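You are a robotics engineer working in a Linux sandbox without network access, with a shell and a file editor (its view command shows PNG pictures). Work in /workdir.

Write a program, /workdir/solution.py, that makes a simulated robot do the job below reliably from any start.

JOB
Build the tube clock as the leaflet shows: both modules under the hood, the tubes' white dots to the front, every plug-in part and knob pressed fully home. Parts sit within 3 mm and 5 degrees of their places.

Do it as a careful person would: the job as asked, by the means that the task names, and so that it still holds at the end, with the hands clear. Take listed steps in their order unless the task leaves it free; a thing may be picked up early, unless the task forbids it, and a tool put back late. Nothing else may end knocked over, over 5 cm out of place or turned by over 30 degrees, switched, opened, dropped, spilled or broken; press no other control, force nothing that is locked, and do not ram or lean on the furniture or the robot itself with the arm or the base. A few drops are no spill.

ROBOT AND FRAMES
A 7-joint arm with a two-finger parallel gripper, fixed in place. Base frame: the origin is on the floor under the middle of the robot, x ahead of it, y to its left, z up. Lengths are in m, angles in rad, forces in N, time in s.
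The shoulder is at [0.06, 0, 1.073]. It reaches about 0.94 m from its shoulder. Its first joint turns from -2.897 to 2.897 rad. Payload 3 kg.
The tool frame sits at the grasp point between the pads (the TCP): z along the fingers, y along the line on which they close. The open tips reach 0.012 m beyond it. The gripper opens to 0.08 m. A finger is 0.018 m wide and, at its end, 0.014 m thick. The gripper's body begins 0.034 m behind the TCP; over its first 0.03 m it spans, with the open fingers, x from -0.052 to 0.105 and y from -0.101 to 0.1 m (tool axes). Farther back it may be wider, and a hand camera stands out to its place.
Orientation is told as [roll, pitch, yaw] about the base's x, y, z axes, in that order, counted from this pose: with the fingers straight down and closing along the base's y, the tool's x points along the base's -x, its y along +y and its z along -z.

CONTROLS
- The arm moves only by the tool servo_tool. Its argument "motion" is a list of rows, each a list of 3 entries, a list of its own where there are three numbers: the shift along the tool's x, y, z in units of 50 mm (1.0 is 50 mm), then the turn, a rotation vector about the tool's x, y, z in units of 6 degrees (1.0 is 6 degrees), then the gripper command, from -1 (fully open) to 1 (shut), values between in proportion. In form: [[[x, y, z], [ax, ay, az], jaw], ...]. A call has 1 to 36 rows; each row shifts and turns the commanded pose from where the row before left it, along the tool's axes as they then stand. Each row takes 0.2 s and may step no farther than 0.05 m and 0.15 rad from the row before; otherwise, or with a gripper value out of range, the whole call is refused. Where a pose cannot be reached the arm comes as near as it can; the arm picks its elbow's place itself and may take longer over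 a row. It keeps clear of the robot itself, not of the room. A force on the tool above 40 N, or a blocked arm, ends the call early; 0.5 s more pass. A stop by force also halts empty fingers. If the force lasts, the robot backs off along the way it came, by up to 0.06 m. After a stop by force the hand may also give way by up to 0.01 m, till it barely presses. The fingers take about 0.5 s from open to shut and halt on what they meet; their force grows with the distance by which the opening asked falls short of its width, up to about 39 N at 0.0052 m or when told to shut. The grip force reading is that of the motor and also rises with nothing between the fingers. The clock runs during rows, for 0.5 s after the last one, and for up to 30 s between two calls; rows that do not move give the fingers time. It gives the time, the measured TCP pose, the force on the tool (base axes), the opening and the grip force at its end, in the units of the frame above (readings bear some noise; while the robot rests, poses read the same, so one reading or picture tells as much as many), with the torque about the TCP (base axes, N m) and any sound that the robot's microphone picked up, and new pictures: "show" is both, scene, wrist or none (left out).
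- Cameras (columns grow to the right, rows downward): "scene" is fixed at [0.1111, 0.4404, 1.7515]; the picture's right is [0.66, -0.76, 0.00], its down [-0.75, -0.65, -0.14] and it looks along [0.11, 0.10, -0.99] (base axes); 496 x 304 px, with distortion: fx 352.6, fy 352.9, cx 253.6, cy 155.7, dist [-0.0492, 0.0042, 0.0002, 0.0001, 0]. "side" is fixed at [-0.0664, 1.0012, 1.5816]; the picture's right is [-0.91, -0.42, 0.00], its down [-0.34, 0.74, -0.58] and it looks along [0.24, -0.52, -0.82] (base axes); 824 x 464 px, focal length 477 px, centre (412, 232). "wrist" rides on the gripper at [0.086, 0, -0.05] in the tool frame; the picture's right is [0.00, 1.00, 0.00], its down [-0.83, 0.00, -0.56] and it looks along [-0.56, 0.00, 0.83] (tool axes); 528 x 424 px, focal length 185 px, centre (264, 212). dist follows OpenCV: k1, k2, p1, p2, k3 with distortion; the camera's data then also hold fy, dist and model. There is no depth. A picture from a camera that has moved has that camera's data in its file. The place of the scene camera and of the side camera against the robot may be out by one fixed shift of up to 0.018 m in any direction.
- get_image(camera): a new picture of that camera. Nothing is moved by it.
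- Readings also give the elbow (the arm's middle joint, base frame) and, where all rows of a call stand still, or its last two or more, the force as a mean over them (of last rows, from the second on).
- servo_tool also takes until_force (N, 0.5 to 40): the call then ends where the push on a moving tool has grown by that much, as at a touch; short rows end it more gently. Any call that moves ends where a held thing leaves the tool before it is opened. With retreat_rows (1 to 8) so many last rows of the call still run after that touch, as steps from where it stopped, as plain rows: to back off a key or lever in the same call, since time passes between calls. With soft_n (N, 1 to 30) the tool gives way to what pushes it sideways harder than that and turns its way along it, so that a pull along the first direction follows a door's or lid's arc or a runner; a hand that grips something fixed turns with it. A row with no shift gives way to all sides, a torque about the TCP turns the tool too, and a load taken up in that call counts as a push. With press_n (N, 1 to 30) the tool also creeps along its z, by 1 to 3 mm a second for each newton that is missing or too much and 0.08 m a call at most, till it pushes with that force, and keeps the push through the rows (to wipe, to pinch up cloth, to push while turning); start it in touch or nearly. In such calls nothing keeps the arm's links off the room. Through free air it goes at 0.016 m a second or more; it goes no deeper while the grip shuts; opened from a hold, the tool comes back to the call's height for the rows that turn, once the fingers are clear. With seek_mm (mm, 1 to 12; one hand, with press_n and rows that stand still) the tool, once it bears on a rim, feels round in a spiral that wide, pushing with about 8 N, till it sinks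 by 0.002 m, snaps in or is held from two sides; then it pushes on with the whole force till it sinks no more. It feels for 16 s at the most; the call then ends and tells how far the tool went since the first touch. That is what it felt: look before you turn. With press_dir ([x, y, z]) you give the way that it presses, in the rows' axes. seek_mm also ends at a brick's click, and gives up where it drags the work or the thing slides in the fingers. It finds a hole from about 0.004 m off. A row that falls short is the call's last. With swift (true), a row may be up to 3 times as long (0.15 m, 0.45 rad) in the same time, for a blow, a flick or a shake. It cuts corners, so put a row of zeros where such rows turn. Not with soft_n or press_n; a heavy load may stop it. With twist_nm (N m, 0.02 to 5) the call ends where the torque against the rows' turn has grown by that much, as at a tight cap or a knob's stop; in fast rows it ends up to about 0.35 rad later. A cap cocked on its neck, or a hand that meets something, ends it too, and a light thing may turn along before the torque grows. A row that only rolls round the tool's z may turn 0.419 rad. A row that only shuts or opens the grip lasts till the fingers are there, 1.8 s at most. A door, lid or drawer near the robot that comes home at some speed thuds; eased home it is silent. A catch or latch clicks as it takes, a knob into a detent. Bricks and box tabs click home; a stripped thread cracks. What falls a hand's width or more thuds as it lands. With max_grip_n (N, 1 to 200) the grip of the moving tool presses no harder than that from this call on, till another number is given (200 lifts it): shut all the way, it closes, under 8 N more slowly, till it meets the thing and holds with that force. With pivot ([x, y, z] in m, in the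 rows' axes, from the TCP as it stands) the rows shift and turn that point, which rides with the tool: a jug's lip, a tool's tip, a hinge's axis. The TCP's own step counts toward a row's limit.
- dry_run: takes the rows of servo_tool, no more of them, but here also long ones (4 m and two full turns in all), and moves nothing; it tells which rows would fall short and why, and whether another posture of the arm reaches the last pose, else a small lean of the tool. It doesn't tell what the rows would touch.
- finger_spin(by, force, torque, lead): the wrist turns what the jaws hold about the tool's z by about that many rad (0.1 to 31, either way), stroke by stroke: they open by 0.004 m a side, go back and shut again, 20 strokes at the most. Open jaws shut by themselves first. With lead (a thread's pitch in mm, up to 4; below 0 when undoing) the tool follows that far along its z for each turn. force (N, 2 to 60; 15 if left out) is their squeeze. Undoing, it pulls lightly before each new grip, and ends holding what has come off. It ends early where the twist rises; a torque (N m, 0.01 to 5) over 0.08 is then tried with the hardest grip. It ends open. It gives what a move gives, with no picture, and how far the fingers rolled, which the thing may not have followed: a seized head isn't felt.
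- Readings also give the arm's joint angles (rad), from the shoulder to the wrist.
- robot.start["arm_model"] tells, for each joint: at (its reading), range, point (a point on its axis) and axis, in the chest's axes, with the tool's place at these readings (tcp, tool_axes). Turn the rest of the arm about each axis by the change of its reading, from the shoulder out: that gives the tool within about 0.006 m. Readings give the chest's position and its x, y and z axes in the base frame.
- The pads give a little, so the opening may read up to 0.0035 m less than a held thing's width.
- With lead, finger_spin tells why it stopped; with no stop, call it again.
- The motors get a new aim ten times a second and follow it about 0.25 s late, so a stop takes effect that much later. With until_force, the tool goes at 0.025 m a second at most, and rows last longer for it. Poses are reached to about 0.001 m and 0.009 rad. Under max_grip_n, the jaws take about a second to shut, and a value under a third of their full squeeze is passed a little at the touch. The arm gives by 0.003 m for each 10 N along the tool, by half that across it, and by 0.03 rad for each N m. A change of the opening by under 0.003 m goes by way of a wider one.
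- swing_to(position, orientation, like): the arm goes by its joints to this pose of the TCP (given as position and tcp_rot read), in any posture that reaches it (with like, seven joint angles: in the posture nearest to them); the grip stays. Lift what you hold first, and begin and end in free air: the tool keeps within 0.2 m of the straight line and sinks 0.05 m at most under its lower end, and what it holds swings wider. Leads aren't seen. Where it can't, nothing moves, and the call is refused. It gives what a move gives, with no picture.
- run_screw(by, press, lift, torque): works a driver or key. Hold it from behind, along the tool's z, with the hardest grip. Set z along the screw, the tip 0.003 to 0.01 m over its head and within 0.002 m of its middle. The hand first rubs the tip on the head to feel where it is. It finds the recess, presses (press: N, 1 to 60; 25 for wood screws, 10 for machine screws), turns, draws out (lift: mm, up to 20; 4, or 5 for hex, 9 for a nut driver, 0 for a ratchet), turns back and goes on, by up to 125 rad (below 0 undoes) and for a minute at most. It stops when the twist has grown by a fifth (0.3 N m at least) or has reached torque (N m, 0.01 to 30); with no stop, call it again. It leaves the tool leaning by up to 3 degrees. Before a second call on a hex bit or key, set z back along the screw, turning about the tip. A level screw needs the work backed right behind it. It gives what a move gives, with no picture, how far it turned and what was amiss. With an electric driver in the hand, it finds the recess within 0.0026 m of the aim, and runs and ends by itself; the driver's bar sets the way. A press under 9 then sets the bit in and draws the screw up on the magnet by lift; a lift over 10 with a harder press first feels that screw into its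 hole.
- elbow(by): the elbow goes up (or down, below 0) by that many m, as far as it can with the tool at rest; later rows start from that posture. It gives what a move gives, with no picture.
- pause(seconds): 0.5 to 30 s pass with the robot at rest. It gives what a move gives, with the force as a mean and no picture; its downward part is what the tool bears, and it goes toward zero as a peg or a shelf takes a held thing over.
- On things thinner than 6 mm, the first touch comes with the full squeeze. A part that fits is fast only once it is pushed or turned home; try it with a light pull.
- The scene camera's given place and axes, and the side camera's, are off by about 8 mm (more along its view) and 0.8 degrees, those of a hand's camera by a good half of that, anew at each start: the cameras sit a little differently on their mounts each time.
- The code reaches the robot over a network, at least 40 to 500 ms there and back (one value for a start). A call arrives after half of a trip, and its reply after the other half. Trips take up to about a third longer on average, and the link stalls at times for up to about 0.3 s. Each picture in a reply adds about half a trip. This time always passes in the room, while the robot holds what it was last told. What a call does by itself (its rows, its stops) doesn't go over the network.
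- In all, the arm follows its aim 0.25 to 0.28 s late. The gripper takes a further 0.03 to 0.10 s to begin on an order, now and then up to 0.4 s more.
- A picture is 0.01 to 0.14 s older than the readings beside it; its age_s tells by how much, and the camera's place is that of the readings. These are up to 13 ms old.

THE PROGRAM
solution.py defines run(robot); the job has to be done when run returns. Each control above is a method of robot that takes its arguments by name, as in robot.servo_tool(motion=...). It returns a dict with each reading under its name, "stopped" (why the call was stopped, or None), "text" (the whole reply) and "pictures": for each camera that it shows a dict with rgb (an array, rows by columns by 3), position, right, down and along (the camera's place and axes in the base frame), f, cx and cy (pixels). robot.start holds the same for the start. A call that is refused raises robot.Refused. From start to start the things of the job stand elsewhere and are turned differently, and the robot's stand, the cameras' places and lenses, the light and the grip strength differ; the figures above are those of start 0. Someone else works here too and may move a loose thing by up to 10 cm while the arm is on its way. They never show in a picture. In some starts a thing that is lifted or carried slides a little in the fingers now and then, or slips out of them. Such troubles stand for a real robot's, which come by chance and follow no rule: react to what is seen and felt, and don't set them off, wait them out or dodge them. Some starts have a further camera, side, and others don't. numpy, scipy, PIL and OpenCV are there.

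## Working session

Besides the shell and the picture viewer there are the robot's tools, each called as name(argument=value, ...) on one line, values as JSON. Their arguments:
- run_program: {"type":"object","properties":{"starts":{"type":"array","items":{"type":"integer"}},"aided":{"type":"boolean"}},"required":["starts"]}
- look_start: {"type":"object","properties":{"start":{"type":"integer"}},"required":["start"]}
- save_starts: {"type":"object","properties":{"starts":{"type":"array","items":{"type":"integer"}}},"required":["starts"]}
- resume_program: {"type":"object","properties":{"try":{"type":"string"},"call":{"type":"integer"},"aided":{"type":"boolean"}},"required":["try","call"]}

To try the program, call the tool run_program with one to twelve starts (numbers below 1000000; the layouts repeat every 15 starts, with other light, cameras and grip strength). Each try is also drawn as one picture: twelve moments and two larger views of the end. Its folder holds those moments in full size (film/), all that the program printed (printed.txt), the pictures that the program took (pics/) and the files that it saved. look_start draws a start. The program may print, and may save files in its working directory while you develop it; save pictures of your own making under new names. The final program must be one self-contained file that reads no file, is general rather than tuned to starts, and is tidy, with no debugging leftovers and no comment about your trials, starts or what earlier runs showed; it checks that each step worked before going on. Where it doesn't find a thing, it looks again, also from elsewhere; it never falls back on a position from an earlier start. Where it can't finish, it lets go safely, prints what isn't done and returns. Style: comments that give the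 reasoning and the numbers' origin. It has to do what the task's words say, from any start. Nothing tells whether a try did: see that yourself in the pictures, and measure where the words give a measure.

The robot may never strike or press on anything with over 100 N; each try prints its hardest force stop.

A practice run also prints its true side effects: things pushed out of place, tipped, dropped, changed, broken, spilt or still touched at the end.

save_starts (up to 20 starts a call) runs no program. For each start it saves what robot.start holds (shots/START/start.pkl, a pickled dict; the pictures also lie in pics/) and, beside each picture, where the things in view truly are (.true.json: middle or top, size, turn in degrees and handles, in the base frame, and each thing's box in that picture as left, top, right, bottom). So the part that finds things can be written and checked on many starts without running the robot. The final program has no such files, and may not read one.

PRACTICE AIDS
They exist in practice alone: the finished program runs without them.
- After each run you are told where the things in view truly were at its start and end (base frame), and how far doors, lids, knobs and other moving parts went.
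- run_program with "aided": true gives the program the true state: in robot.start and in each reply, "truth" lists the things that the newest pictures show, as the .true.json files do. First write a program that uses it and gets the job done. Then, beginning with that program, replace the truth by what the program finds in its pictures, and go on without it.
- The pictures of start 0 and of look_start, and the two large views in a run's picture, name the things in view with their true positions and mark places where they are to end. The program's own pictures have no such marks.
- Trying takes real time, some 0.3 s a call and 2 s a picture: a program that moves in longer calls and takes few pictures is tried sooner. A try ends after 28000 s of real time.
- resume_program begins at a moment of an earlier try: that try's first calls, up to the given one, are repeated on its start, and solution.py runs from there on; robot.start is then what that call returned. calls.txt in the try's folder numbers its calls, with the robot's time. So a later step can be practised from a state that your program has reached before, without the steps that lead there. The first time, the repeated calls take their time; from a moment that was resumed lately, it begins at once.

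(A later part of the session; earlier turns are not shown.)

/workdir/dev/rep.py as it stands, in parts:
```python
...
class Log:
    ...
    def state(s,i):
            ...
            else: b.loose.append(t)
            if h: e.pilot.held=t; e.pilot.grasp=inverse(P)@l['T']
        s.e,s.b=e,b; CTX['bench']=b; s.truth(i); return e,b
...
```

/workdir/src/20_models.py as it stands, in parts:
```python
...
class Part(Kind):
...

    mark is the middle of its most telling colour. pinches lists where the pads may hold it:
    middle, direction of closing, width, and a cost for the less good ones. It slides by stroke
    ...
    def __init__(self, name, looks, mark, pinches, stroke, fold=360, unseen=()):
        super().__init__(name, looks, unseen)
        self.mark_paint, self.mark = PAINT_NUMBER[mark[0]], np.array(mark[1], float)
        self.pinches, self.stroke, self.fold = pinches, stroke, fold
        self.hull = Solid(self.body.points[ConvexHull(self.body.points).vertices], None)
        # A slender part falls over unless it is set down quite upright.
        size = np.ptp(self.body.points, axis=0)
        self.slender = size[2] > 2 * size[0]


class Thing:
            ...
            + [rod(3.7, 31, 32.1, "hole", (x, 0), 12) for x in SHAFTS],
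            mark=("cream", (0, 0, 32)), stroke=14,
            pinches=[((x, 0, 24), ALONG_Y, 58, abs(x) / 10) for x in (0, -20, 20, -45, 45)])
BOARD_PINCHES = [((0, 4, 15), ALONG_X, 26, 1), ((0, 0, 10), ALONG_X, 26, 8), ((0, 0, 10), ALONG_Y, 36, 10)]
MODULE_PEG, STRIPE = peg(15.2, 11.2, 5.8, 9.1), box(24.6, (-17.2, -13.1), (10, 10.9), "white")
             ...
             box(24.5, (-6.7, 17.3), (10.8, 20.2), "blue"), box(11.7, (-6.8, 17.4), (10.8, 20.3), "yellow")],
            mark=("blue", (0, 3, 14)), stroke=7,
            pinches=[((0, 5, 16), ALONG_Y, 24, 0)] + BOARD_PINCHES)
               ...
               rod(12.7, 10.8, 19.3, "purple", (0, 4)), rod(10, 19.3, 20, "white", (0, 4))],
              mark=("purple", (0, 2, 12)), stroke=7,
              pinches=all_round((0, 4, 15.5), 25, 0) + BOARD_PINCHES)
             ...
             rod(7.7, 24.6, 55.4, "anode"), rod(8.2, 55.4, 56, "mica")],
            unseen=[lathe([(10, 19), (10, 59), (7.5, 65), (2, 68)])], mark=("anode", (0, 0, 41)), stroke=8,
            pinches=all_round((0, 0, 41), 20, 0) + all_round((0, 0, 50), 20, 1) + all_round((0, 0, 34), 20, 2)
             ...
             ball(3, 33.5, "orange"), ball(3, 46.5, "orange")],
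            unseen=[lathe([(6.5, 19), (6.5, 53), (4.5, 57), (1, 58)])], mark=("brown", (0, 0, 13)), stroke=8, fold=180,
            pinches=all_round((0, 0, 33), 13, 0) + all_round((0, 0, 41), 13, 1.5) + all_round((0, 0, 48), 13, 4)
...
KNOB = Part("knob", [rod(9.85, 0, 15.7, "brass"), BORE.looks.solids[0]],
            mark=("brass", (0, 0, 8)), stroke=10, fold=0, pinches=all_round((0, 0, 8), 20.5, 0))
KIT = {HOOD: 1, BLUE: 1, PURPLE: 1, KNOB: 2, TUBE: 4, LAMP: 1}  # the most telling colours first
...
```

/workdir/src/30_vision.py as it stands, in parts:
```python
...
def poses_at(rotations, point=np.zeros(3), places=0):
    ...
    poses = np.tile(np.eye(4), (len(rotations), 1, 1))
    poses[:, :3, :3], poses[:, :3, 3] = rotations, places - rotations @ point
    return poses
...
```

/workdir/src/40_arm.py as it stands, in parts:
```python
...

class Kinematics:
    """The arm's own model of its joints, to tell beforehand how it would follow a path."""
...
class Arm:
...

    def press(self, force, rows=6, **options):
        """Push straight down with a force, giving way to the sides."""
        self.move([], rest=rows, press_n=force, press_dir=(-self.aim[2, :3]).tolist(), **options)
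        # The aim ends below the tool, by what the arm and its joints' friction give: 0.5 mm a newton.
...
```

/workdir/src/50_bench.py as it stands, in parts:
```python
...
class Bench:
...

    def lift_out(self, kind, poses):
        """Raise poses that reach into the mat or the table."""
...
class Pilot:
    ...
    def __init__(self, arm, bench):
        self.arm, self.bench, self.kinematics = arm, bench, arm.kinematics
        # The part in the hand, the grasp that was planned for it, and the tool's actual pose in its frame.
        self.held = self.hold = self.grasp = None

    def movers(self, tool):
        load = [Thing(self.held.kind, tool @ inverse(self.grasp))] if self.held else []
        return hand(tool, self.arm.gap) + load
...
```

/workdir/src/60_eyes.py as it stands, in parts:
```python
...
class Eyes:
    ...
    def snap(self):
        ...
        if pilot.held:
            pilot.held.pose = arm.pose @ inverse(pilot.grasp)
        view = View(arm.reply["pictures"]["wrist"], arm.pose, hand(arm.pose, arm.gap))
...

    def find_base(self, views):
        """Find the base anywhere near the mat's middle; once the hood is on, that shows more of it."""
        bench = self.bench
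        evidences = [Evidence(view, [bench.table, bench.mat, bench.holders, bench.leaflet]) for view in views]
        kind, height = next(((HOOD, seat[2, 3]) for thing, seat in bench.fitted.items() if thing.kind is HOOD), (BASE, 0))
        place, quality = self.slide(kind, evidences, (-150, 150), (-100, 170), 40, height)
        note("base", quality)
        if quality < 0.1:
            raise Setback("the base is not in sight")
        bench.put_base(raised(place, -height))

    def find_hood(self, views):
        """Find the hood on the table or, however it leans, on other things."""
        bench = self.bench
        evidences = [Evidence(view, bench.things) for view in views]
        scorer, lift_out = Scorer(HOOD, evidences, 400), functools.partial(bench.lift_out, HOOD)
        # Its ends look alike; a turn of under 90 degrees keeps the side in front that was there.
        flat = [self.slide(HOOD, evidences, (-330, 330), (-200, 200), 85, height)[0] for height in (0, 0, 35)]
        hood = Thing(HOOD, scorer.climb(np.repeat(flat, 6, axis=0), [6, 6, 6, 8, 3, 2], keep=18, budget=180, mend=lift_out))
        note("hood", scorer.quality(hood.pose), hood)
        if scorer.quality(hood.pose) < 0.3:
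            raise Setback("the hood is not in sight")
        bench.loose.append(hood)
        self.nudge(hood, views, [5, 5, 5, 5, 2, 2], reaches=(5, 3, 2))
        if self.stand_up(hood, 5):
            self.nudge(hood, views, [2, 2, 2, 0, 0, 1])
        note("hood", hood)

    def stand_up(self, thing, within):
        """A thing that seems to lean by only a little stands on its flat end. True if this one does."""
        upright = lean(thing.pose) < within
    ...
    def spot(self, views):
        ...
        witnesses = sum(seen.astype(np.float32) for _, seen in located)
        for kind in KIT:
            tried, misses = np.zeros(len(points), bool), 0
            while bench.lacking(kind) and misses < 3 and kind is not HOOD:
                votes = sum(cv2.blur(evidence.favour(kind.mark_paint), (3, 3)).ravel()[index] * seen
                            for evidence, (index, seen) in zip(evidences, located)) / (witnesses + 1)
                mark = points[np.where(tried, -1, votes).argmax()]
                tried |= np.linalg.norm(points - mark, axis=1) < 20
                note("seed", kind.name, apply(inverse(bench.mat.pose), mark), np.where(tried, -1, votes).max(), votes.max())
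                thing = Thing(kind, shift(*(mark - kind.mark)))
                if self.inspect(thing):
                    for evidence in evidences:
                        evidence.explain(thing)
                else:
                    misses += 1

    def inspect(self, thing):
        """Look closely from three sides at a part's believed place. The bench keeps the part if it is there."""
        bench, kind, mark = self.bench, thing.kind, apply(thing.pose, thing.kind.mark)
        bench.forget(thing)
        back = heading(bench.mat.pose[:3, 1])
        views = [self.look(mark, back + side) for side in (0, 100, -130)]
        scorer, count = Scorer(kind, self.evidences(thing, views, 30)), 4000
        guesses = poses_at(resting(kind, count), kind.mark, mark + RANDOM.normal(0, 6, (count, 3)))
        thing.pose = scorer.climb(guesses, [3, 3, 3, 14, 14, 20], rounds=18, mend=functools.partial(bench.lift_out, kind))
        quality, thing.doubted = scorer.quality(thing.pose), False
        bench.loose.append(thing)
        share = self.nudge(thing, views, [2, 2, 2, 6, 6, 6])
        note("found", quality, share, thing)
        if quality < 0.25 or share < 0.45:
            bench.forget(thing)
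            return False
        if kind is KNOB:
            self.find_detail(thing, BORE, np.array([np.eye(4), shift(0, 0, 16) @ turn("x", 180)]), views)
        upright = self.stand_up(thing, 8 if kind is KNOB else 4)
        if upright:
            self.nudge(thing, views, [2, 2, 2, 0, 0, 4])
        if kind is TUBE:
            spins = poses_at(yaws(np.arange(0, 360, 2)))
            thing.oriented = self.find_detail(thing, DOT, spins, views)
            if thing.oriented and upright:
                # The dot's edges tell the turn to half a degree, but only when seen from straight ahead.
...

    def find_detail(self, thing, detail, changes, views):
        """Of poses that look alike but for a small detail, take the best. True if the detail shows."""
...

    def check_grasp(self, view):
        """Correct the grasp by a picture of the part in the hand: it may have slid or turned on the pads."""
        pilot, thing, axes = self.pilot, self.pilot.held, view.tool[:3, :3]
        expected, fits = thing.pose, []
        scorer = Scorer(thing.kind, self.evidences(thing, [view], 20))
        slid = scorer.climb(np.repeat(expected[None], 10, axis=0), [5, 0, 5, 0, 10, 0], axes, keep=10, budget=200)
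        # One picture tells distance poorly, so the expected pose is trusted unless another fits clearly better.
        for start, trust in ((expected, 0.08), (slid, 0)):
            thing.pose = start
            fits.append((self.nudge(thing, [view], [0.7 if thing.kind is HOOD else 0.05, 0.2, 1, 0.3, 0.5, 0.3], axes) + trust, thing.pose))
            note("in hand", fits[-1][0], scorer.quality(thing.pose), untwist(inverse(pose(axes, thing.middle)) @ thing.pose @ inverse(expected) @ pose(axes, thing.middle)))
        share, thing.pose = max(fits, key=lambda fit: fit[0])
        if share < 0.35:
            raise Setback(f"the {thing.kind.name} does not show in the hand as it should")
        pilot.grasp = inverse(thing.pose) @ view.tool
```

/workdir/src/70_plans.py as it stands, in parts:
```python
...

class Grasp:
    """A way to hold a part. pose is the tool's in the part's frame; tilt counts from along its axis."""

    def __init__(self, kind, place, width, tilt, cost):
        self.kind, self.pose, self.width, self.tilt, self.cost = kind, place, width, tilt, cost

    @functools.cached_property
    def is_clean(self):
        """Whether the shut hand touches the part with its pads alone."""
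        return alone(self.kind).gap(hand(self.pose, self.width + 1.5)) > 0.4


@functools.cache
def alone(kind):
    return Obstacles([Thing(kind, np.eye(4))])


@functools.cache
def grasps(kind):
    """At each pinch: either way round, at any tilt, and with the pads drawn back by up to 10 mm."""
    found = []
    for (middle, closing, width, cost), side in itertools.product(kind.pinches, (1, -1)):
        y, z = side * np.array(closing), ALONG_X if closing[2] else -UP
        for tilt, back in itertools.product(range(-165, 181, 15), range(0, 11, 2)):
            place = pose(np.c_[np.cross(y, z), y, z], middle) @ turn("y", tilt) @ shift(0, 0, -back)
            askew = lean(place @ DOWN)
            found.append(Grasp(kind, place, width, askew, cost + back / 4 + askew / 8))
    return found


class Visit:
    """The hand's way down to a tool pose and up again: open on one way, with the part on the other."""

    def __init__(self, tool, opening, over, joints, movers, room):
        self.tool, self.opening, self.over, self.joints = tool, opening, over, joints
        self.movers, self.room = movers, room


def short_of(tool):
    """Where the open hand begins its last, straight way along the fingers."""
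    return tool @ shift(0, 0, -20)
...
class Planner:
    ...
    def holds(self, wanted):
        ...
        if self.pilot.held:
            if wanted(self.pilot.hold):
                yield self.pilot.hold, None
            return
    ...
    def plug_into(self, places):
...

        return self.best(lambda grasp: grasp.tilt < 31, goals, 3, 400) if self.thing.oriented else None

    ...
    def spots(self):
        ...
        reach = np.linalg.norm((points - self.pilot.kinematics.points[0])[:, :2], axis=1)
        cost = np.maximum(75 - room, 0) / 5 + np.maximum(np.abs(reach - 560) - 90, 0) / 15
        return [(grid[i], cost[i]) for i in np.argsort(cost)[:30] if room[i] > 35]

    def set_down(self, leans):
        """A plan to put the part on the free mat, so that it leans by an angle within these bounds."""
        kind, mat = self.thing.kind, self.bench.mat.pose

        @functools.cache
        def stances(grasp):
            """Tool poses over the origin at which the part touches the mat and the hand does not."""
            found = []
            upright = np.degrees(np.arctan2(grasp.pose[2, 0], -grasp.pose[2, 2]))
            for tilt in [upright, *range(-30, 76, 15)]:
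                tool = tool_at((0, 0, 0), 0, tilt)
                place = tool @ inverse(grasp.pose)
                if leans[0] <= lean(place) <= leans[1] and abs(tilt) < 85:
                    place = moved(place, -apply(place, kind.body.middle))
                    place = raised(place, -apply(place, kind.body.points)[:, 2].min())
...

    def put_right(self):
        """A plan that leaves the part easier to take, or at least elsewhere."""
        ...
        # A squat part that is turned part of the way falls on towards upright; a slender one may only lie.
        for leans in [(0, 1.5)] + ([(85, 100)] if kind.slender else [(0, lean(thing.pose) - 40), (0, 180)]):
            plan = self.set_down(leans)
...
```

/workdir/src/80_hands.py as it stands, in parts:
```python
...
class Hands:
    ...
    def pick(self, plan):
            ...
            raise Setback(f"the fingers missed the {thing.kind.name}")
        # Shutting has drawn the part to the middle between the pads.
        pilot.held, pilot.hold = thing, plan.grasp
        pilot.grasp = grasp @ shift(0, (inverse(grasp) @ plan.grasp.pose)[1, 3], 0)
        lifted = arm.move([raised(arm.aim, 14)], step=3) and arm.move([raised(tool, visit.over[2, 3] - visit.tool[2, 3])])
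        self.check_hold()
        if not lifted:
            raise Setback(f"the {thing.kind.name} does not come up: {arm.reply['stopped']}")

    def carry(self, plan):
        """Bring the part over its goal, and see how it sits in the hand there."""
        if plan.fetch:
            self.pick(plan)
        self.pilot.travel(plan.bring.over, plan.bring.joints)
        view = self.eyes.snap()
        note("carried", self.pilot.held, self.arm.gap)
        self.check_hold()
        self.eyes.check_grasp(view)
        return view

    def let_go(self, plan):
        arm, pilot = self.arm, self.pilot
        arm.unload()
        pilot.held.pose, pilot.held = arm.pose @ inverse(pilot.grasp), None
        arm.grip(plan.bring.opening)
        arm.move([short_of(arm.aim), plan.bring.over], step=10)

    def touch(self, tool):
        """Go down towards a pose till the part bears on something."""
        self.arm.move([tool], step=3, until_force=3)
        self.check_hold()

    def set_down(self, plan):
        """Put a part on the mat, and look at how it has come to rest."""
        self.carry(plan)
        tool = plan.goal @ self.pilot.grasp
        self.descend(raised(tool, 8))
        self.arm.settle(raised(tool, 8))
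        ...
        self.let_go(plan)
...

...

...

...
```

```bash
cd /workdir && python3 - <<'E'
import sys; sys.path.insert(0,'dev')
from ed import *
# --- models
edit('20_models.py',
('''    mark is the middle of its most telling colour. pinches''','''    mark is its most telling paint. pinches'''),
('''        self.mark_paint, self.mark = PAINT_NUMBER[mark[0]], np.array(mark[1], float)
        self.pinches, self.stroke, self.fold = pinches, stroke, fold
''','''        self.mark, self.pinches, self.stroke, self.fold = PAINT_NUMBER[mark], pinches, stroke, fold
'''),
('mark=("cream", (0, 0, 32))','mark="cream"'),('mark=("blue", (0, 3, 14))','mark="blue"'),('mark=("purple", (0, 2, 12))','mark="purple"'),
('mark=("anode", (0, 0, 41))','mark="anode"'),('mark=("brown", (0, 0, 13))','mark="brown"'),('mark=("brass", (0, 0, 8))','mark="brass"'),
('''BOARD_PINCHES = [((0, 4, 15), ALONG_X, 26, 1), ((0, 0, 10), ALONG_X, 26, 8), ((0, 0, 10), ALONG_Y, 36, 10)]''',
'''BOARD_PINCHES = ([((0, y, z), ALONG_X, 26, cost) for y, z, cost in ((4, 15, 1), (-2, 15, 3), (10, 15, 3), (-8, 12, 8))]
                 + [((0, 0, 10), ALONG_Y, 36, 10)])'''),
('''KIT = {''','''COVERED = Kind("base with hood", [*BASE.looks.solids, box(320, 58, (22, 54), "cream")])
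KIT = {'''),
('''        self.slender = size[2] > 2 * size[0]
''','''        self.slender = size[2] > 2 * size[0]
        self.grain = self.body.surface(1.5)[0]
'''))
edit('30_vision.py',('''    poses[:, :3, :3], poses[:, :3, 3] = rotations, places - rotations @ point''',
'''    poses[:, :3, :3], poses[:, :3, 3] = rotations, places - (rotations @ point[..., None])[..., 0]'''))
# --- arm
edit('40_arm.py',('''class Kinematics:''','''class Slip(Setback):
    """A part has shifted in the fingers; all else is as it was."""


class Kinematics:'''),
('''    def press(self, force, rows=6, **options):
        """Push straight down with a force, giving way to the sides."""
        self.move([], rest=rows, press_n''','''    def press(self, force, path=(), rows=8, **options):
        """Push straight down with a force, through some poses and then for some rows."""
        self.move(path, spin=1.5, rest=rows, press_n'''))
# --- bench
edit('50_bench.py',('''    def lift_out(''','''    def fit(self, thing, seat):
        self.forget(thing)
        self.fitted[thing], thing.pose = seat, self.base.pose @ seat

    def open_steps(self):
        """The leaflet's steps that are not done yet: a kind of part with its empty seats."""
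        steps = [(kind, [seat for seat in seats if not any(seat is other for other in self.fitted.values())])
                 for kind, seats in STEPS]
        return [(kind, seats) for kind, seats in steps if seats]

    def add(self, thing):
        """Enter a part that has been found. One that is home counts as fitted: unsnapped, it would be 3 mm high."""
        self.forget(thing)
        self.loose.append(thing)
        for seat in dict(self.open_steps()).get(thing.kind, ()):
            off = inverse(self.base.pose @ seat) @ thing.pose
            ends = apply(off, thing.kind.hull.points) - thing.kind.hull.points
            if np.linalg.norm(off[:2, 3]) < 2.5 and abs(off[2, 3]) < 1.5 and np.abs(ends[:, 2]).max() < 2.2:
                self.fit(thing, seat)

    def lift_out('''),
('''        # The part in the hand, the grasp that was planned for it, and the tool's actual pose in its frame.
        self.held = self.hold = self.grasp = None''','''        self.held = self.grasp = None  # the part in the hand, and how it sits there'''),
("inverse(self.grasp))]","inverse(self.grasp.pose))]"))
# --- eyes
edit('60_eyes.py',("arm.pose @ inverse(pilot.grasp)","arm.pose @ inverse(pilot.grasp.pose)"))
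between('60_eyes.py','    def find_base(','    def stand_up(','''    def find_base(self, views):
        """Find the base anywhere near the mat's middle, with the hood on it or without."""
        bench = self.bench
        evidences = [Evidence(view, [bench.table, bench.mat, bench.holders, bench.leaflet]) for view in views]
        found = [self.slide(kind, evidences, (-150, 150), (-100, 170), 40) for kind in (BASE, COVERED)]
        place, quality = max(found, key=lambda result: result[1])
        note("base", *(result[1] for result in found))
        if quality < 0.1:
            raise Setback("the base is not in sight")
        bench.put_base(place)

    def find_hood(self, views):
        """Find the hood on the mat, on the base or, however it leans, on other things."""
        bench = self.bench
        evidences = [Evidence(view, bench.things) for view in views]
        scorer, lift_out = Scorer(HOOD, evidences, 400), functools.partial(bench.lift_out, HOOD)
        # Its ends look alike; a turn of under 90 degrees keeps the side in front that was there.
        flat = [self.slide(HOOD, evidences, (-330, 330), (-200, 200), 85, height)[0] for height in (0, 0, 35)]
        guesses = np.repeat(flat + [raised(bench.base.pose, 22)], 5, axis=0)
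        hood = Thing(HOOD, scorer.climb(guesses, [6, 6, 6, 8, 3, 2], keep=20, budget=200, mend=lift_out))
        note("hood", scorer.quality(hood.pose), hood)
        if scorer.quality(hood.pose) < 0.3:
            raise Setback("the hood is not in sight")
        bench.loose.append(hood)
        self.nudge(hood, views, [5, 5, 5, 5, 2, 2], reaches=(5, 3, 2))
        self.nudge(bench.base, views, FLAT * [5, 5, 0, 0, 0, 2], reaches=(5, 3, 2, 2))
        note("hood", hood)
        bench.add(hood)

''')
between('60_eyes.py','''        for kind in KIT:
            tried''','    def find_detail(','''        for kind in KIT:
            tried, misses = np.zeros(len(points), bool), 0
            while bench.lacking(kind) and misses < 3 and kind is not HOOD:
                votes = sum(cv2.blur(evidence.favour(kind.mark), (3, 3)).ravel()[index] * seen
                            for evidence, (index, seen) in zip(evidences, located)) / (witnesses + 1)
                mark = points[np.where(tried, -1, votes).argmax()]
                tried |= np.linalg.norm(points - mark, axis=1) < 25
                note("seed", kind.name, apply(inverse(bench.mat.pose), mark), votes.max())
                # From afar the tubes and the lamp are the same dark colour.
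                thing = self.inspect(mark, [kind] + [LAMP] * (kind is TUBE and bench.lacking(LAMP)))
                if thing:
                    for evidence in evidences:
                        evidence.explain(thing)
                else:
                    misses += 1

    def inspect(self, point, kinds):
        """Look closely at a point from three sides. A part of these kinds that is there joins the bench."""
        bench = self.bench
        views = [self.look(point, heading(bench.mat.pose[:3, 1]) + side, -10) for side in (0, 100, -130)]
        evidences = [Evidence(view.about(point, 70), bench.things) for view in views]
        for kind in kinds:
            thing = self.recognise(kind, point, evidences)
            if thing:
                bench.loose.append(thing)
                share = self.nudge(thing, views, [2, 2, 2, 6, 6, 6])
                note("found", share, thing)
                if share > 0.45:
                    self.orient(thing, views)
                    bench.add(thing)
                    note("  fine", thing, thing.oriented)
                    return thing
                bench.forget(thing)
        return None

    def recognise(self, kind, point, evidences):
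        """The part that best explains the pictures with any of its solids at a point, or None."""
        scorer, count = Scorer(kind, evidences), 6000
        anchors = RANDOM.choice([solid.middle for solid in kind.looks.solids], count)
        guesses = poses_at(resting(kind, count), anchors, point + RANDOM.normal(0, 6, (count, 3)))
        best = scorer.climb(guesses, [3, 3, 3, 14, 14, 20], rounds=18, mend=functools.partial(self.bench.lift_out, kind))
        note("quality", scorer.quality(best))
        return Thing(kind, best) if scorer.quality(best) > 0.2 else None

    def orient(self, thing, views):
        """Settle what the outline leaves open: which end of a knob is up, and where a tube's dot is."""
        kind = thing.kind
        if kind is KNOB:
            self.find_detail(thing, BORE, np.array([np.eye(4), shift(0, 0, 16) @ turn("x", 180)]), views)
        upright = self.stand_up(thing, 8 if kind is KNOB else 4)
        if upright:
            self.nudge(thing, views, [2, 2, 2, 0, 0, 4])
        thing.oriented = kind is not TUBE
        if kind is TUBE:
            spins = poses_at(yaws(np.arange(0, 360, 2)))
            self.find_detail(thing, DOT, spins, views)
            # The dot's edges tell the turn to half a degree, but only when seen from straight ahead.
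            for _ in range(3 * upright):
                facing = heading(thing.pose[:3, 1])
                views = views + [self.look(apply(thing.pose, (0, 0, 25)), facing, -20)]
                if self.find_detail(thing, DOT, spins, views) and (views[-1].eye - thing.middle) @ thing.pose[:3, 1] < -60:
                    thing.oriented = True
                    self.nudge(thing, views[-1:], [0.3, 0.3, 0.3, 0, 0, 4])
                    break

''')
between('60_eyes.py','    def check_grasp(',None,'''    def check_grasp(self, view):
        """Correct the grasp by a picture of the part in the hand. Gives how far it has slid and swung.

        One picture tells distance poorly, but the pads leave only two freedoms: to slide down
        between them and to swing about the line on which they close.
        """
        pilot, thing, expected = self.pilot, self.pilot.held, self.pilot.held.pose
        across = view.tool[:3, 1]
        ahead = unit(np.cross(across, -UP))
        frame = pose(np.c_[ahead, across, np.cross(ahead, across)], apply(expected, pilot.grasp.contact.mean(axis=0)))

        def slipped(numbers):
            return frame @ turn("y", numbers[4]) @ twist(numbers * (np.arange(6) != 4)) @ inverse(frame) @ expected

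        def refined(start):
            def place(numbers):
                thing.pose = slipped(start + numbers)

            spread = [0.5 if thing.kind is HOOD else 0.05, 0.2, 1.5, 0.3, 2, 0.3]
            numbers, share = adjust([view], [thing], self.bench.things, place, spread, (3, 2, 2))
            note("in hand", share, start + numbers)
            return share, start + numbers

        swings = np.arange(-120, 121, 4) * (0.1 if thing.kind is HOOD else 1)
        slips = np.array([(0, 0, slide, 0, swing, 0) for slide in range(-8, 32) for swing in swings])
        merit = Scorer(thing.kind, self.evidences(thing, [view], 45)).rate(np.array([slipped(slip) for slip in slips]))[0]
        (share, slip), (other_share, other) = refined(np.zeros(6)), refined(slips[merit.argmax()])
        if other_share > share + 0.1:
            share, slip = other_share, other
        if share < 0.3:
            raise Setback(f"the {thing.kind.name} does not show in the hand as it should")
        thing.pose = slipped(slip)
        pilot.grasp = Grasp(thing.kind, inverse(thing.pose) @ view.tool, pilot.grasp.width)
        return abs(slip[2]), abs(slip[4])
''')
# --- plans
between('70_plans.py','class Grasp:','class Visit:','''class Grasp:
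    """A way to hold a part. pose is the tool's in the part's frame; tilt counts from along its axis."""

    def __init__(self, kind, place, width, cost=0):
        self.kind, self.pose, self.width, self.tilt = kind, place, width, lean(place @ DOWN)
        self.cost = cost + self.tilt / 8

    @functools.cached_property
    def contact(self):
        """The part's points that the pads press on, or else the point between them."""
        x, y, z = apply(inverse(self.pose), self.kind.grain).T
        # The pads are 18 mm wide, about 24 mm long, and each gives by over 1.2 mm.
        pressed = (np.abs(x) < 9) & (np.abs(z) < 12) & (np.abs(y) > self.width / 2 - 1.2)
        both = (y[pressed] > 0).any() and (y[pressed] < 0).any()
        return self.kind.grain[pressed] if both else self.pose[None, :3, 3]

    @functools.cached_property
    def wobble(self):
        """How easily a push on its peg swings the part: that lever over the length that the pads hold."""
        length = np.linalg.norm(np.ptp(self.contact @ self.pose[:3, [0, 2]], axis=0))
        return max(self.contact[:, 2].mean(), 20) / max(length, 0.1)

    @functools.cached_property
    def is_sound(self):
        """Whether the pads have a hold, and nothing else of the shut hand touches the part."""
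        return self.wobble < 4.5 and alone(self.kind).gap(hand(self.pose, self.width + 1.5)) > 0.4


@functools.cache
def alone(kind):
    return Obstacles([Thing(kind, np.eye(4))])


@functools.cache
def grasps(kind):
    """At each pinch: either way round, at any tilt, and with the pads drawn back by up to 14 mm."""
    found = []
    for (middle, closing, width, cost), side in itertools.product(kind.pinches, (1, -1)):
        y, z = side * np.array(closing), ALONG_X if closing[2] else -UP
        for tilt, back in itertools.product(range(-165, 181, 15), range(0, 15, 2)):
            place = pose(np.c_[np.cross(y, z), y, z], middle) @ turn("y", tilt) @ shift(0, 0, -back)
            found.append(Grasp(kind, place, width, cost + back / 4))
    return found


''')
edit('70_plans.py',("wanted(self.pilot.hold)","wanted(self.pilot.grasp)"),("yield self.pilot.hold, None","yield self.pilot.grasp, None"),("is_clean","is_sound"),
("lambda grasp: grasp.tilt < 31, goals","lambda grasp: grasp.tilt < 33 and grasp.wobble < 2.6, goals"),
('''            upright = np.degrees(np.arctan2(grasp.pose[2, 0], -grasp.pose[2, 2]))
            for tilt in [upright, *range(-30, 76, 15)]:
                tool = tool_at((0, 0, 0), 0, tilt)
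                place = tool @ inverse(grasp.pose)
                if leans[0] <= lean(place) <= leans[1] and abs(tilt) < 85:
''','''            for place in [np.eye(4)] + [tool @ inverse(grasp.pose) for tool in tilted]:
                if leans[0] <= lean(place) <= leans[1] and lean(place @ grasp.pose @ DOWN) < 85:
'''),
('''        kind, mat = self.thing.kind, self.bench.mat.pose

        @functools''','''        kind, mat = self.thing.kind, self.bench.mat.pose
        tilted = [tool_at((0, 0, 0), 0, tilt) for tilt in range(-30, 76, 15)]

        @functools'''),
("for leans in [(0, 1.5)] +","for leans in [(0, 0.1)] +"),
('''        cost = np.maximum(75 - room, 0) / 5 + np.maximum(np.abs(reach - 560) - 90, 0) / 15
''','''        cost = np.maximum(75 - room, 0) / 5 + np.maximum(np.abs(reach - 560) - 90, 0) / 15
        cost += 5 * (np.linalg.norm((points - self.thing.middle)[:, :2], axis=1) < 50)  # its present place was no good
'''))
# --- hands
between('80_hands.py','        # Shutting has drawn','    def carry(','''        # Shutting has drawn the part to the middle between the pads.
        grasp = grasp @ shift(0, (inverse(grasp) @ plan.grasp.pose)[1, 3], 0)
        pilot.held, pilot.grasp = thing, Grasp(thing.kind, grasp, plan.grasp.width)
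        lifted = arm.move([raised(arm.aim, 14)], step=3) and arm.move([raised(tool, visit.over[2, 3] - visit.tool[2, 3])])
        self.check_hold()
        if not lifted:
            raise Setback(f"the {thing.kind.name} does not come up: {arm.reply['stopped']}")

    def look_at_load(self):
        """See how the part sits in the hand. A plan stands a small slip only."""
        view = self.eyes.snap()
        note("carried", self.pilot.held, self.arm.gap)
        self.check_hold()
        slide, swing = self.eyes.check_grasp(view)
        note("      -> ", self.pilot.held, self.pilot.grasp.wobble)
        if slide > 4 or swing > 6:
            raise Slip(f"the {self.pilot.held.kind.name} has slid by {slide:.0f} mm and swung by {swing:.0f} degrees")
        return view

''')
between('80_hands.py','    def carry(','    def centre_lamp(','''    def carry(self, plan):
        """Bring the part over its goal. Gives a picture from there."""
        if plan.fetch:
            self.pick(plan)
        self.pilot.travel(plan.bring.over, plan.bring.joints)
        return self.look_at_load()

    def let_go(self, plan):
        arm, pilot = self.arm, self.pilot
        arm.unload()
        pilot.held.pose, pilot.held = arm.pose @ inverse(pilot.grasp.pose), None
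        arm.grip(plan.bring.opening)
        arm.move([short_of(arm.aim), raised(arm.aim, plan.bring.over[2, 3] - plan.bring.tool[2, 3])], step=10)

    def touch(self, tool):
        """Go down towards a pose till the part bears on something."""
        self.arm.move([tool], step=3, until_force=3)
        self.check_hold()

    def look_again(self, thing):
        """See how a part that has been let go has come to rest."""
        self.bench.forget(thing)
        if thing.kind is HOOD:
            self.eyes.find_hood(self.eyes.sweep())
        elif not self.eyes.inspect(apply(thing.pose, (0, 0, 12)), [thing.kind]):
            raise Setback(f"the {thing.kind.name} is not where it was put")

    def set_down(self, plan):
        """Put a part on the mat."""
        self.carry(plan)
        tool = plan.goal @ self.pilot.grasp.pose
        self.descend(raised(tool, 8))
        self.arm.settle(raised(tool, 8))
        self.touch(raised(tool, -6))
        note("set down", untwist(inverse(tool) @ self.arm.pose), self.arm.force)
        self.let_go(plan)
        self.look_again(plan.thing)

    def offset(self, goal):
        """How far the held part is to the side of a goal, and how high over it."""
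        off = (self.arm.pose @ inverse(self.pilot.grasp.pose) - goal)[:3, 3]
        return np.linalg.norm(off[:2]), off[2]

    def enter(self, goal):
        """Work a part into the mouth of its socket with a light push, which cannot jam it. True if it is in."""
        arm, kind = self.arm, self.pilot.held.kind

        def sinks(**options):
            """A part that rests on the rim or in the chamfer has gone in by less than 2.8 mm."""
            arm.press(10, **options)
            self.check_hold()
            aside, height = self.offset(goal)
            note("   pressed", aside, height, arm.force, arm.reply["torque"], arm.heard.split())
            return "snap" in arm.heard or (aside < 5 and height < kind.stroke - 2.8)

        for count, angle in enumerate(WIGGLES[kind]):
            if count:
                arm.move([raised(arm.aim, goal[2, 3] + kind.stroke + 5 - (arm.aim @ inverse(self.pilot.grasp.pose))[2, 3])], step=5)
                self.look_at_load()
            mouth = raised(goal @ turn("z", angle) @ self.pilot.grasp.pose, kind.stroke + 3)
            if count:
                arm.move([mouth], step=5)
            else:
                self.descend(mouth)
            arm.settle(mouth)
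            self.touch(raised(mouth, -kind.stroke - 5))
            note("  touch", angle, *self.offset(goal))
            # A lamp is more likely turned wrongly than off the hole, so it first goes through all its turns.
            if sinks(soft_n=2) or ((kind is not LAMP or count >= 12) and sinks(seek_mm=4)):
                return True
        return False

    def swivel(self, degrees):
        """The aim turned about the held part's axis."""
        return swivelled(self.arm.aim, (self.arm.pose @ inverse(self.pilot.grasp.pose))[:3, 3], degrees)

    def snap_home(self, goal):
        """Press a part home; that takes 10 to 14 N. A peg that binds is turned a little each way. True at a snap."""
        arm = self.arm
        for force, angle in ((18, 0), (20, 3), (20, -6), (26, 3)):
            arm.press(force, [self.swivel(angle)], soft_n=2)
            aside, height = self.offset(goal)
            note("   home", force, aside, height, arm.force, arm.reply["torque"], arm.heard.split())
            if "snap" in arm.heard or aside > 5 or height < -3:
                break
        return "snap" in arm.heard

''')
between('80_hands.py','    def centre_lamp(','# Turns (degrees)','''    def centre_lamp(self):
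        """The lamp's peg has 6 degrees of play each way: feel for both ends and leave it in the middle."""
        arm, ends = self.arm, []
        arm.unload()
        for way in (1, -1):
            # The socket resists with 0.05 N m at 12 degrees; the pads hold about twice that.
            arm.move([self.swivel(32 * way)], spin=0.9, twist_nm=0.05)
            ends.append(arm.pose)
        note("  play", apart(*ends)[1])
        arm.move([self.swivel(min(apart(*ends)[1] / 2, 13))], spin=2)
        arm.press(15, soft_n=2)

    def plug(self, plan, seat=None):
        """Put a part into a seat on the base and press it home, or without a seat into its holder."""
        arm, bench, thing, kind = self.arm, self.bench, plan.thing, plan.thing.kind
        base, goal = bench.base.pose, plan.goal
        view = self.carry(plan)
        if seat is not None and kind is not HOOD and not self.eyes.confirm(bench.base, view):
            raise Setback("the base has been moved")
        if seat is not None:
            goal = bench.base.pose @ inverse(base) @ goal
        arm.heard = ""
        if not self.enter(goal):
            raise Setback(f"the {kind.name} does not go in")
        snapped = seat is not None and kind is not HOOD and self.snap_home(goal)
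        if snapped and kind is LAMP:
            self.centre_lamp()
        if not snapped:
            arm.unload()
            self.look_at_load()
        # A part that may have snapped unheard is not pulled at: it is let go and looked at.
        self.let_go(plan)
        thing.doubted = False
        if snapped:
            bench.fit(thing, seat)
        if not self.sits(thing, goal) or (seat is not None and not snapped and kind is not HOOD):
            if snapped:
                raise Setback(f"the {kind.name} does not show in its place")
            self.look_again(thing)
        elif seat is not None:
            bench.fit(thing, seat)

    def sits(self, thing, goal):
        """Whether a picture shows a part that has just been let go at its goal, and level."""
        thing.pose = goal
        share = self.eyes.nudge(thing, [self.eyes.snap()], [1.5, 1.5, 0.3, 0.3, 1, 1])
        off = np.abs(apply(thing.pose, thing.kind.hull.points) - apply(goal, thing.kind.hull.points)).max()
        note("sits", share, off, thing)
        return share > 0.4 and off < 3


''')
between('90_job.py','    def take_stock(','    def put_right(','''    def take_stock(self):
        """After a setback: see afresh where everything is, from other sides than before."""
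        arm, bench, eyes, pilot = self.arm, self.bench, self.eyes, self.pilot
        arm.move([], rest=3)
        arm.unload()
        if pilot.held and arm.gap < 4:
            bench.forget(pilot.held)
            pilot.held = None
        pilot.rise()
        if not pilot.held:
            arm.grip(80)
        self.surveys += 1
        views = eyes.sweep((0, 25, -25)[self.surveys % 3])
        base = bench.base.pose
        eyes.find_base(views)
        # Once a part is plugged in through it, the hood cannot leave the base.
        pinned = any(thing.kind in (LAMP, TUBE) for thing in bench.fitted)
        for thing in bench.things:
            if thing is not pilot.held and (thing.doubted or (thing.kind is HOOD and not pinned)):
                bench.forget(thing)
        if bench.lacking(HOOD):
            eyes.find_hood(views)
        else:
            eyes.nudge(bench.base, views, FLAT * [5, 5, 0, 0, 0, 2], reaches=(5, 3, 2, 2))
        for thing in eyes.missing(views):
            bench.forget(thing)
        eyes.spot(views)
        # Unless the base's move explains the setback, a fresh grasp is the best cure.
        if pilot.held and apart(base, bench.base.pose)[0] < 3:
            self.put_right(pilot.held)

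    def open_steps(self):
        return self.bench.open_steps() if self.bench else STEPS

''')
edit('90_job.py',('''        bench, shoulder = self.bench, self.arm.kinematics.points[0]
''','''        bench, held, shoulder = self.bench, self.pilot.held, self.arm.kinematics.points[0]
        if held and held.kind is not kind and self.put_right(held):
            return None
'''),("self.pilot.held in (None, thing)","held in (None, thing)"),("                in_doubt = True","                in_doubt = not isinstance(setback, Slip)"))
s=open('dev/rep.py').read().replace("e.pilot.grasp=inverse(P)@l['T']","e.pilot.grasp=Grasp(t.kind,inverse(P)@l['T'],min({p[2] for p in t.kind.pinches},key=lambda w:abs(w-1.7-l['gap'])))"); open('dev/rep.py','w').write(s)
E
./build.sh dev/note.py; cd dev; cat > t6.py <<'E'
# in-hand fits on all logged carried pictures
from rep import *
for run in sys.argv[1:]:
    L=Log(run); prev=None
    for i,l in enumerate(L.L):
        h=[t for t in l['things'] if t[3]]
        if h and (prev is None or 'all' in run):
            e,b=L.state(i); v=L.view(i); t=e.pilot.held; CTX['pilot']=e.pilot; CTX['arm']=A(); CTX['arm'].pose=l['T']; CTX['arm'].reply={'time_s':i}
            out=[]; note0=note; globals()['note']=lambda *a:None
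            import core; core.note=lambda *a: out.append(' '.join(map(fmt,a[1:])))
            before=fmt(t); t0=time.time()
            try: e.check_grasp(v)
            except Setback as s: pass
            print(i,before.split()[0],before[before.index('err'):],'|',' / '.join(out),'|',fmt(t)[fmt(t).index('err'):],'w%.1f'%e.pilot.grasp.wobble)
        prev=h or None
E
export OMP_NUM_THREADS=1; (python3 t6.py 014 017_start4 > /tmp/a 2>&1 & python3 t6.py 017_start0 > /tmp/b 2>&1; wait); cat /tmp/a; head -11 /tmp/b
```

```text
2015 solution.py
45 <blue err(-0.02 0.21 -0.46) t1 y0> | 0.83 (0 0.2 -0.2 0.3 -2.8 -0.3) / 0.83 (0 0.2 -0.2 0.3 -2.8 -0.3) | err(-0.3 0.4 -0.7) t1 y0> w1.0
48 <purple err(0.2 -0.7 -0.1) t4 y0> | 0.48 (0 0.4 0.7 -0.4 -1.8 0.3) / 0.48 (0 0.4 0.7 -0.4 -1.8 0.3) | err(0 -0.2 0.6) t4 y0> w1.4
62 <hood err(0.6 0.1 -0.7) t0 y0> | 0.82 (0.2 0.2 0.9 0.1 -0.2 0) / 0.00 (0 0 29 0 0.4 0) | err(0.7 0.3 0.2) t0 y0> w0.9
65 <colon err(-0.3 0.2 -0.5) t0 y54> | 0.83 (0 0.1 0.1 0.2 -0.6 0) / 0.82 (0 0.1 0.2 0.2 -0.9 0) | err(-0.44 0.28 -0.41) t0 y54> w1.7
68 <number err(0.12 0.21 0.28) t0 y1> | 0.79 (0 0.3 -0.2 0.1 -0.6 0) / 0.79 (0 0.3 -0.2 0.1 -0.6 0) | err(0.02 0.46 0.13) t0 y1> w1.7
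71 <number err(0.29 -0.36 -0.31) t1 y0> | 0.64 (0 0.1 0.3 0 -0.8 0) / 0.60 (0 0.1 1.4 0.1 -2.5 0) | err(0.16 -0.3 0.03) t1 y0> w1.7
74 <number err(0.1 0.7 1.1) t1 y1> | 0.73 (0.02 0.16 -0.27 0.27 -0.03 0) / 0.73 (0.02 0.16 -0.27 0.27 -0.03 0) | err(0.1 0.8 0.8) t1 y1> w1.7
77 <number err(0.41 -0.04 0.14) t1 y1> | 0.72 (0.01 0.39 -0.37 -0.07 -0.32 -0.01) / 0.73 (0.01 0.39 -0.39 -0.07 -0.3 -0.01) | err(0.36 0.36 -0.23) t1 y1> w1.7
80 <knob err(1.7 -0.2 0.2) t0 y133> | 0.79 (0 0.1 -0.8 0.1 1.2 0) / 0.38 (0 0.1 0.8 0 -23.7 0) | err(1.6 -0.1 -0.5) t0 y133> w1.2
83 <knob err(0.4 0.1 0.6) t0 y120> | 0.81 (0 0.1 -0.4 0.1 1.9 0) / 0.42 (0 -0.1 -2.4 0 -105.5 0) | err(0.44 0.2 0.19) t0 y120> w1.2
46 <blue err(0.7 0.4 0.6) t1 y0> | 0.59 (0 0.1 -0.7 -0.3 0.5 0) / 0.67 (0 0.1 -0.6 -0.3 0.6 0) | err(0.5 0.5 -0.1) t1 y0> w0.9
49 <blue err(-0.2 0.2 1.8) t1 y0> | 0.72 (0 0.3 -1.3 0 -2.4 0.1) / 0.72 (0 0.2 -1.3 0 -2.6 0) | err(-0.4 0.5 0.6) t1 y0> w1.0
52 <purple err(-0.3 0.2 -2.8) t3 y0> | 0.35 (0 0 1.3 0 0.6 0) / 0.56 (0 -0.4 1.7 0.2 -3.1 -0.1) | err(0.5 -0.2 -0.9) t3 y0> w0.9
77 <purple err(-0.3 0.1 0.9) t3 y1> | 0.52 (0 0.2 -0.8 -0.1 -0.4 0) / 0.53 (0 0.2 -0.8 -0.1 -0.4 0) | err(-0.31 0.22 0.05) t3 y1> w1.5
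80 <number err(-0.7 -0.5 -0.8) t2 y-48> | 0.94 (0 0.3 0.5 -0.1 1.7 0) / 0.95 (0 0.3 0.7 -0.1 1.7 0) | err(-0.9 -0.1 -0.1) t2 y-48> w2.8
85 <hood err(-0.9 0.1 2) t0 y0> | 0.81 (0.9 0.5 -1.3 0.4 0.2 -0.1) / 0.00 (0 0 28 0 -0.8 0) | err(0 0.5 0.7) t0 y0> w0.8
88 <colon err(-0.2 -0.3 -15.5) t1 y4> | 0.18 (0 0.1 2.5 0 0 0) / 0.73 (0 0.2 16.2 0 0 0) | err(-0.3 -0.1 0.7) t1 y4> w4.3
117 <colon err(-0.5 0.3 0.9) t91 y-89> | 0.63 (0 0.3 0.2 0 -1.4 -0.1) / 0.63 (0 0.3 0.2 0 -1.4 -0.1) | err(-0.5 0.5 0.7) t91 y-89> w2.3
122 <colon err(-0.3 0.6 0.2) t93 y-87> | 0.61 (0 0.3 0.7 0 -2.9 0.1) / 0.61 (0 0.3 0.7 0 -2.9 0.1) | err(-0.3 0.8 0.3) t93 y-87> w2.2
127 <colon err(0.5 -0.3 -1.5) t88 y89> | 0.82 (0 0.2 0.9 0 -0.9 -0.1) / 0.82 (0 0.2 0.9 0 -0.9 -0.1) | err(0.45 -0.09 -0.45) t88 y89> w2.3
132 <colon err(0.02 0.43 -0.35) t91 y91> | 0.82 (0 0.3 0.5 0 1.2 0.1) / 0.37 (0 0.1 -0.3 0 -56.9 -0.1) | err(0 0.7 -0.2) t91 y91> w2.2
137 <colon err(0.3 -0.2 0.18) t91 y-90> | 0.56 (0 0.3 -0.1 0 -1.2 0) / 0.56 (0 0.3 -0.1 0 -1.2 0) | err(0.28 0.06 -0.23) t91 y-90> w2.2
142 <colon err(0.29 -0.07 0.46) t91 y-89> | 0.36 (0 0.2 -0.1 0 -0.9 0) / 0.33 (0 0.2 0 0 -0.6 0) | err(0.21 0.15 0.19) t91 y-89> w2.3
147 <colon err(1.5 -0.5 0.7) t1 y-102> | 0.73 (0 0.3 1.3 -0.1 -1.5 0) / 0.72 (0 0.3 1.9 -0.1 -1.4 0) | err(0.07 -0.12 0.48) t1 y-102> w3.0
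41 <blue err(-0.49 0.15 0.47) t0 y0> | 0.74 (0 0 -0.8 0 -1.2 0.1) / 0.70 (0 0 -0.8 0 -0.8 0.1) | err(-0.6 0.2 -0.4) t0 y0> w1.0
44 <purple err(-0.5 -0.6 -0.5) t1 y0> | 0.59 (-0.02 0.08 -0.09 -0.03 -0.49 -0.02) / 0.59 (-0.02 0.08 -0.09 -0.03 -0.49 -0.02) | err(-0.6 -0.5 -0.5) t1 y0> w1.5
47 <hood err(0.03 0.3 -0.39) t0 y0> | 0.84 (0.41 0 -0.47 -0.26 -0.15 -0.05) / 0.08 (0 -0.3 24.2 -0.1 2.4 0) | err(0.4 0.3 -0.9) t0 y0> w0.8
50 <colon err(0.1 -0.4 -0.9) t0 y62> | 0.77 (0 -0.01 -0.08 -0.09 -0.2 -0.03) / 0.79 (0 0 0.1 -0.1 -1.1 0) | err(0 -0.4 -1) t0 y62> w1.6
53 <number err(-0.13 0.14 -0.13) t0 y1> | 0.79 (0.01 0.08 -0.24 0.35 -0.21 -0.23) / 0.79 (0.01 0.08 -0.24 0.35 -0.21 -0.23) | err(-0.22 0.16 -0.36) t0 y1> w1.6
56 <number err(-0.8 0.6 0) t0 y0> | 0.67 (0 0.18 0.12 0.19 -0.47 -0.04) / 0.67 (0 0.18 0.12 0.19 -0.47 -0.04) | err(-0.9 0.7 0.2) t0 y0> w1.7
59 <number err(0 0.38 0.31) t0 y-1> | 0.70 (0 0.1 -0.6 0.3 -0.8 0) / 0.76 (0 0.1 -0.5 0.3 -1 0) | err(-0.14 0.45 -0.32) t0 y-1> w1.7
62 <number err(-0.38 -0.19 0.48) t90 y1> | 0.73 (0 0 -1 -0.1 0.2 0.1) / 0.68 (0 0 -0.9 -0.4 31.6 -0.1) | err(-0.6 -0.2 -0.5) t90 y1> w2.1
67 <number err(0.44 0.35 -0.17) t1 y-10> | 0.45 (0 0.1 -0.6 -0.2 1.2 0) / 0.00 (0 0 20 0 -36 0) | err(0.3 0.6 -0.9) t1 y-10> w2.7
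72 <number err(-0.48 0.16 -0.31) t0 y-91> | 0.80 (0 0.1 0.37 -0.09 -0.08 0.01) / 0.79 (0 0.09 0.33 -0.08 -0.02 0) | err(-0.49 0.28 0.05) t0 y-91> w1.8
77 <number err(-0.3 0.2 -0.9) t0 y-85> | 0.78 (0 0.1 0.3 0.23 -0.28 0) / 0.80 (0 0.1 0.27 0.23 -0.21 0) | err(-0.3 0.3 -0.6) t0 y-85> w1.8
```

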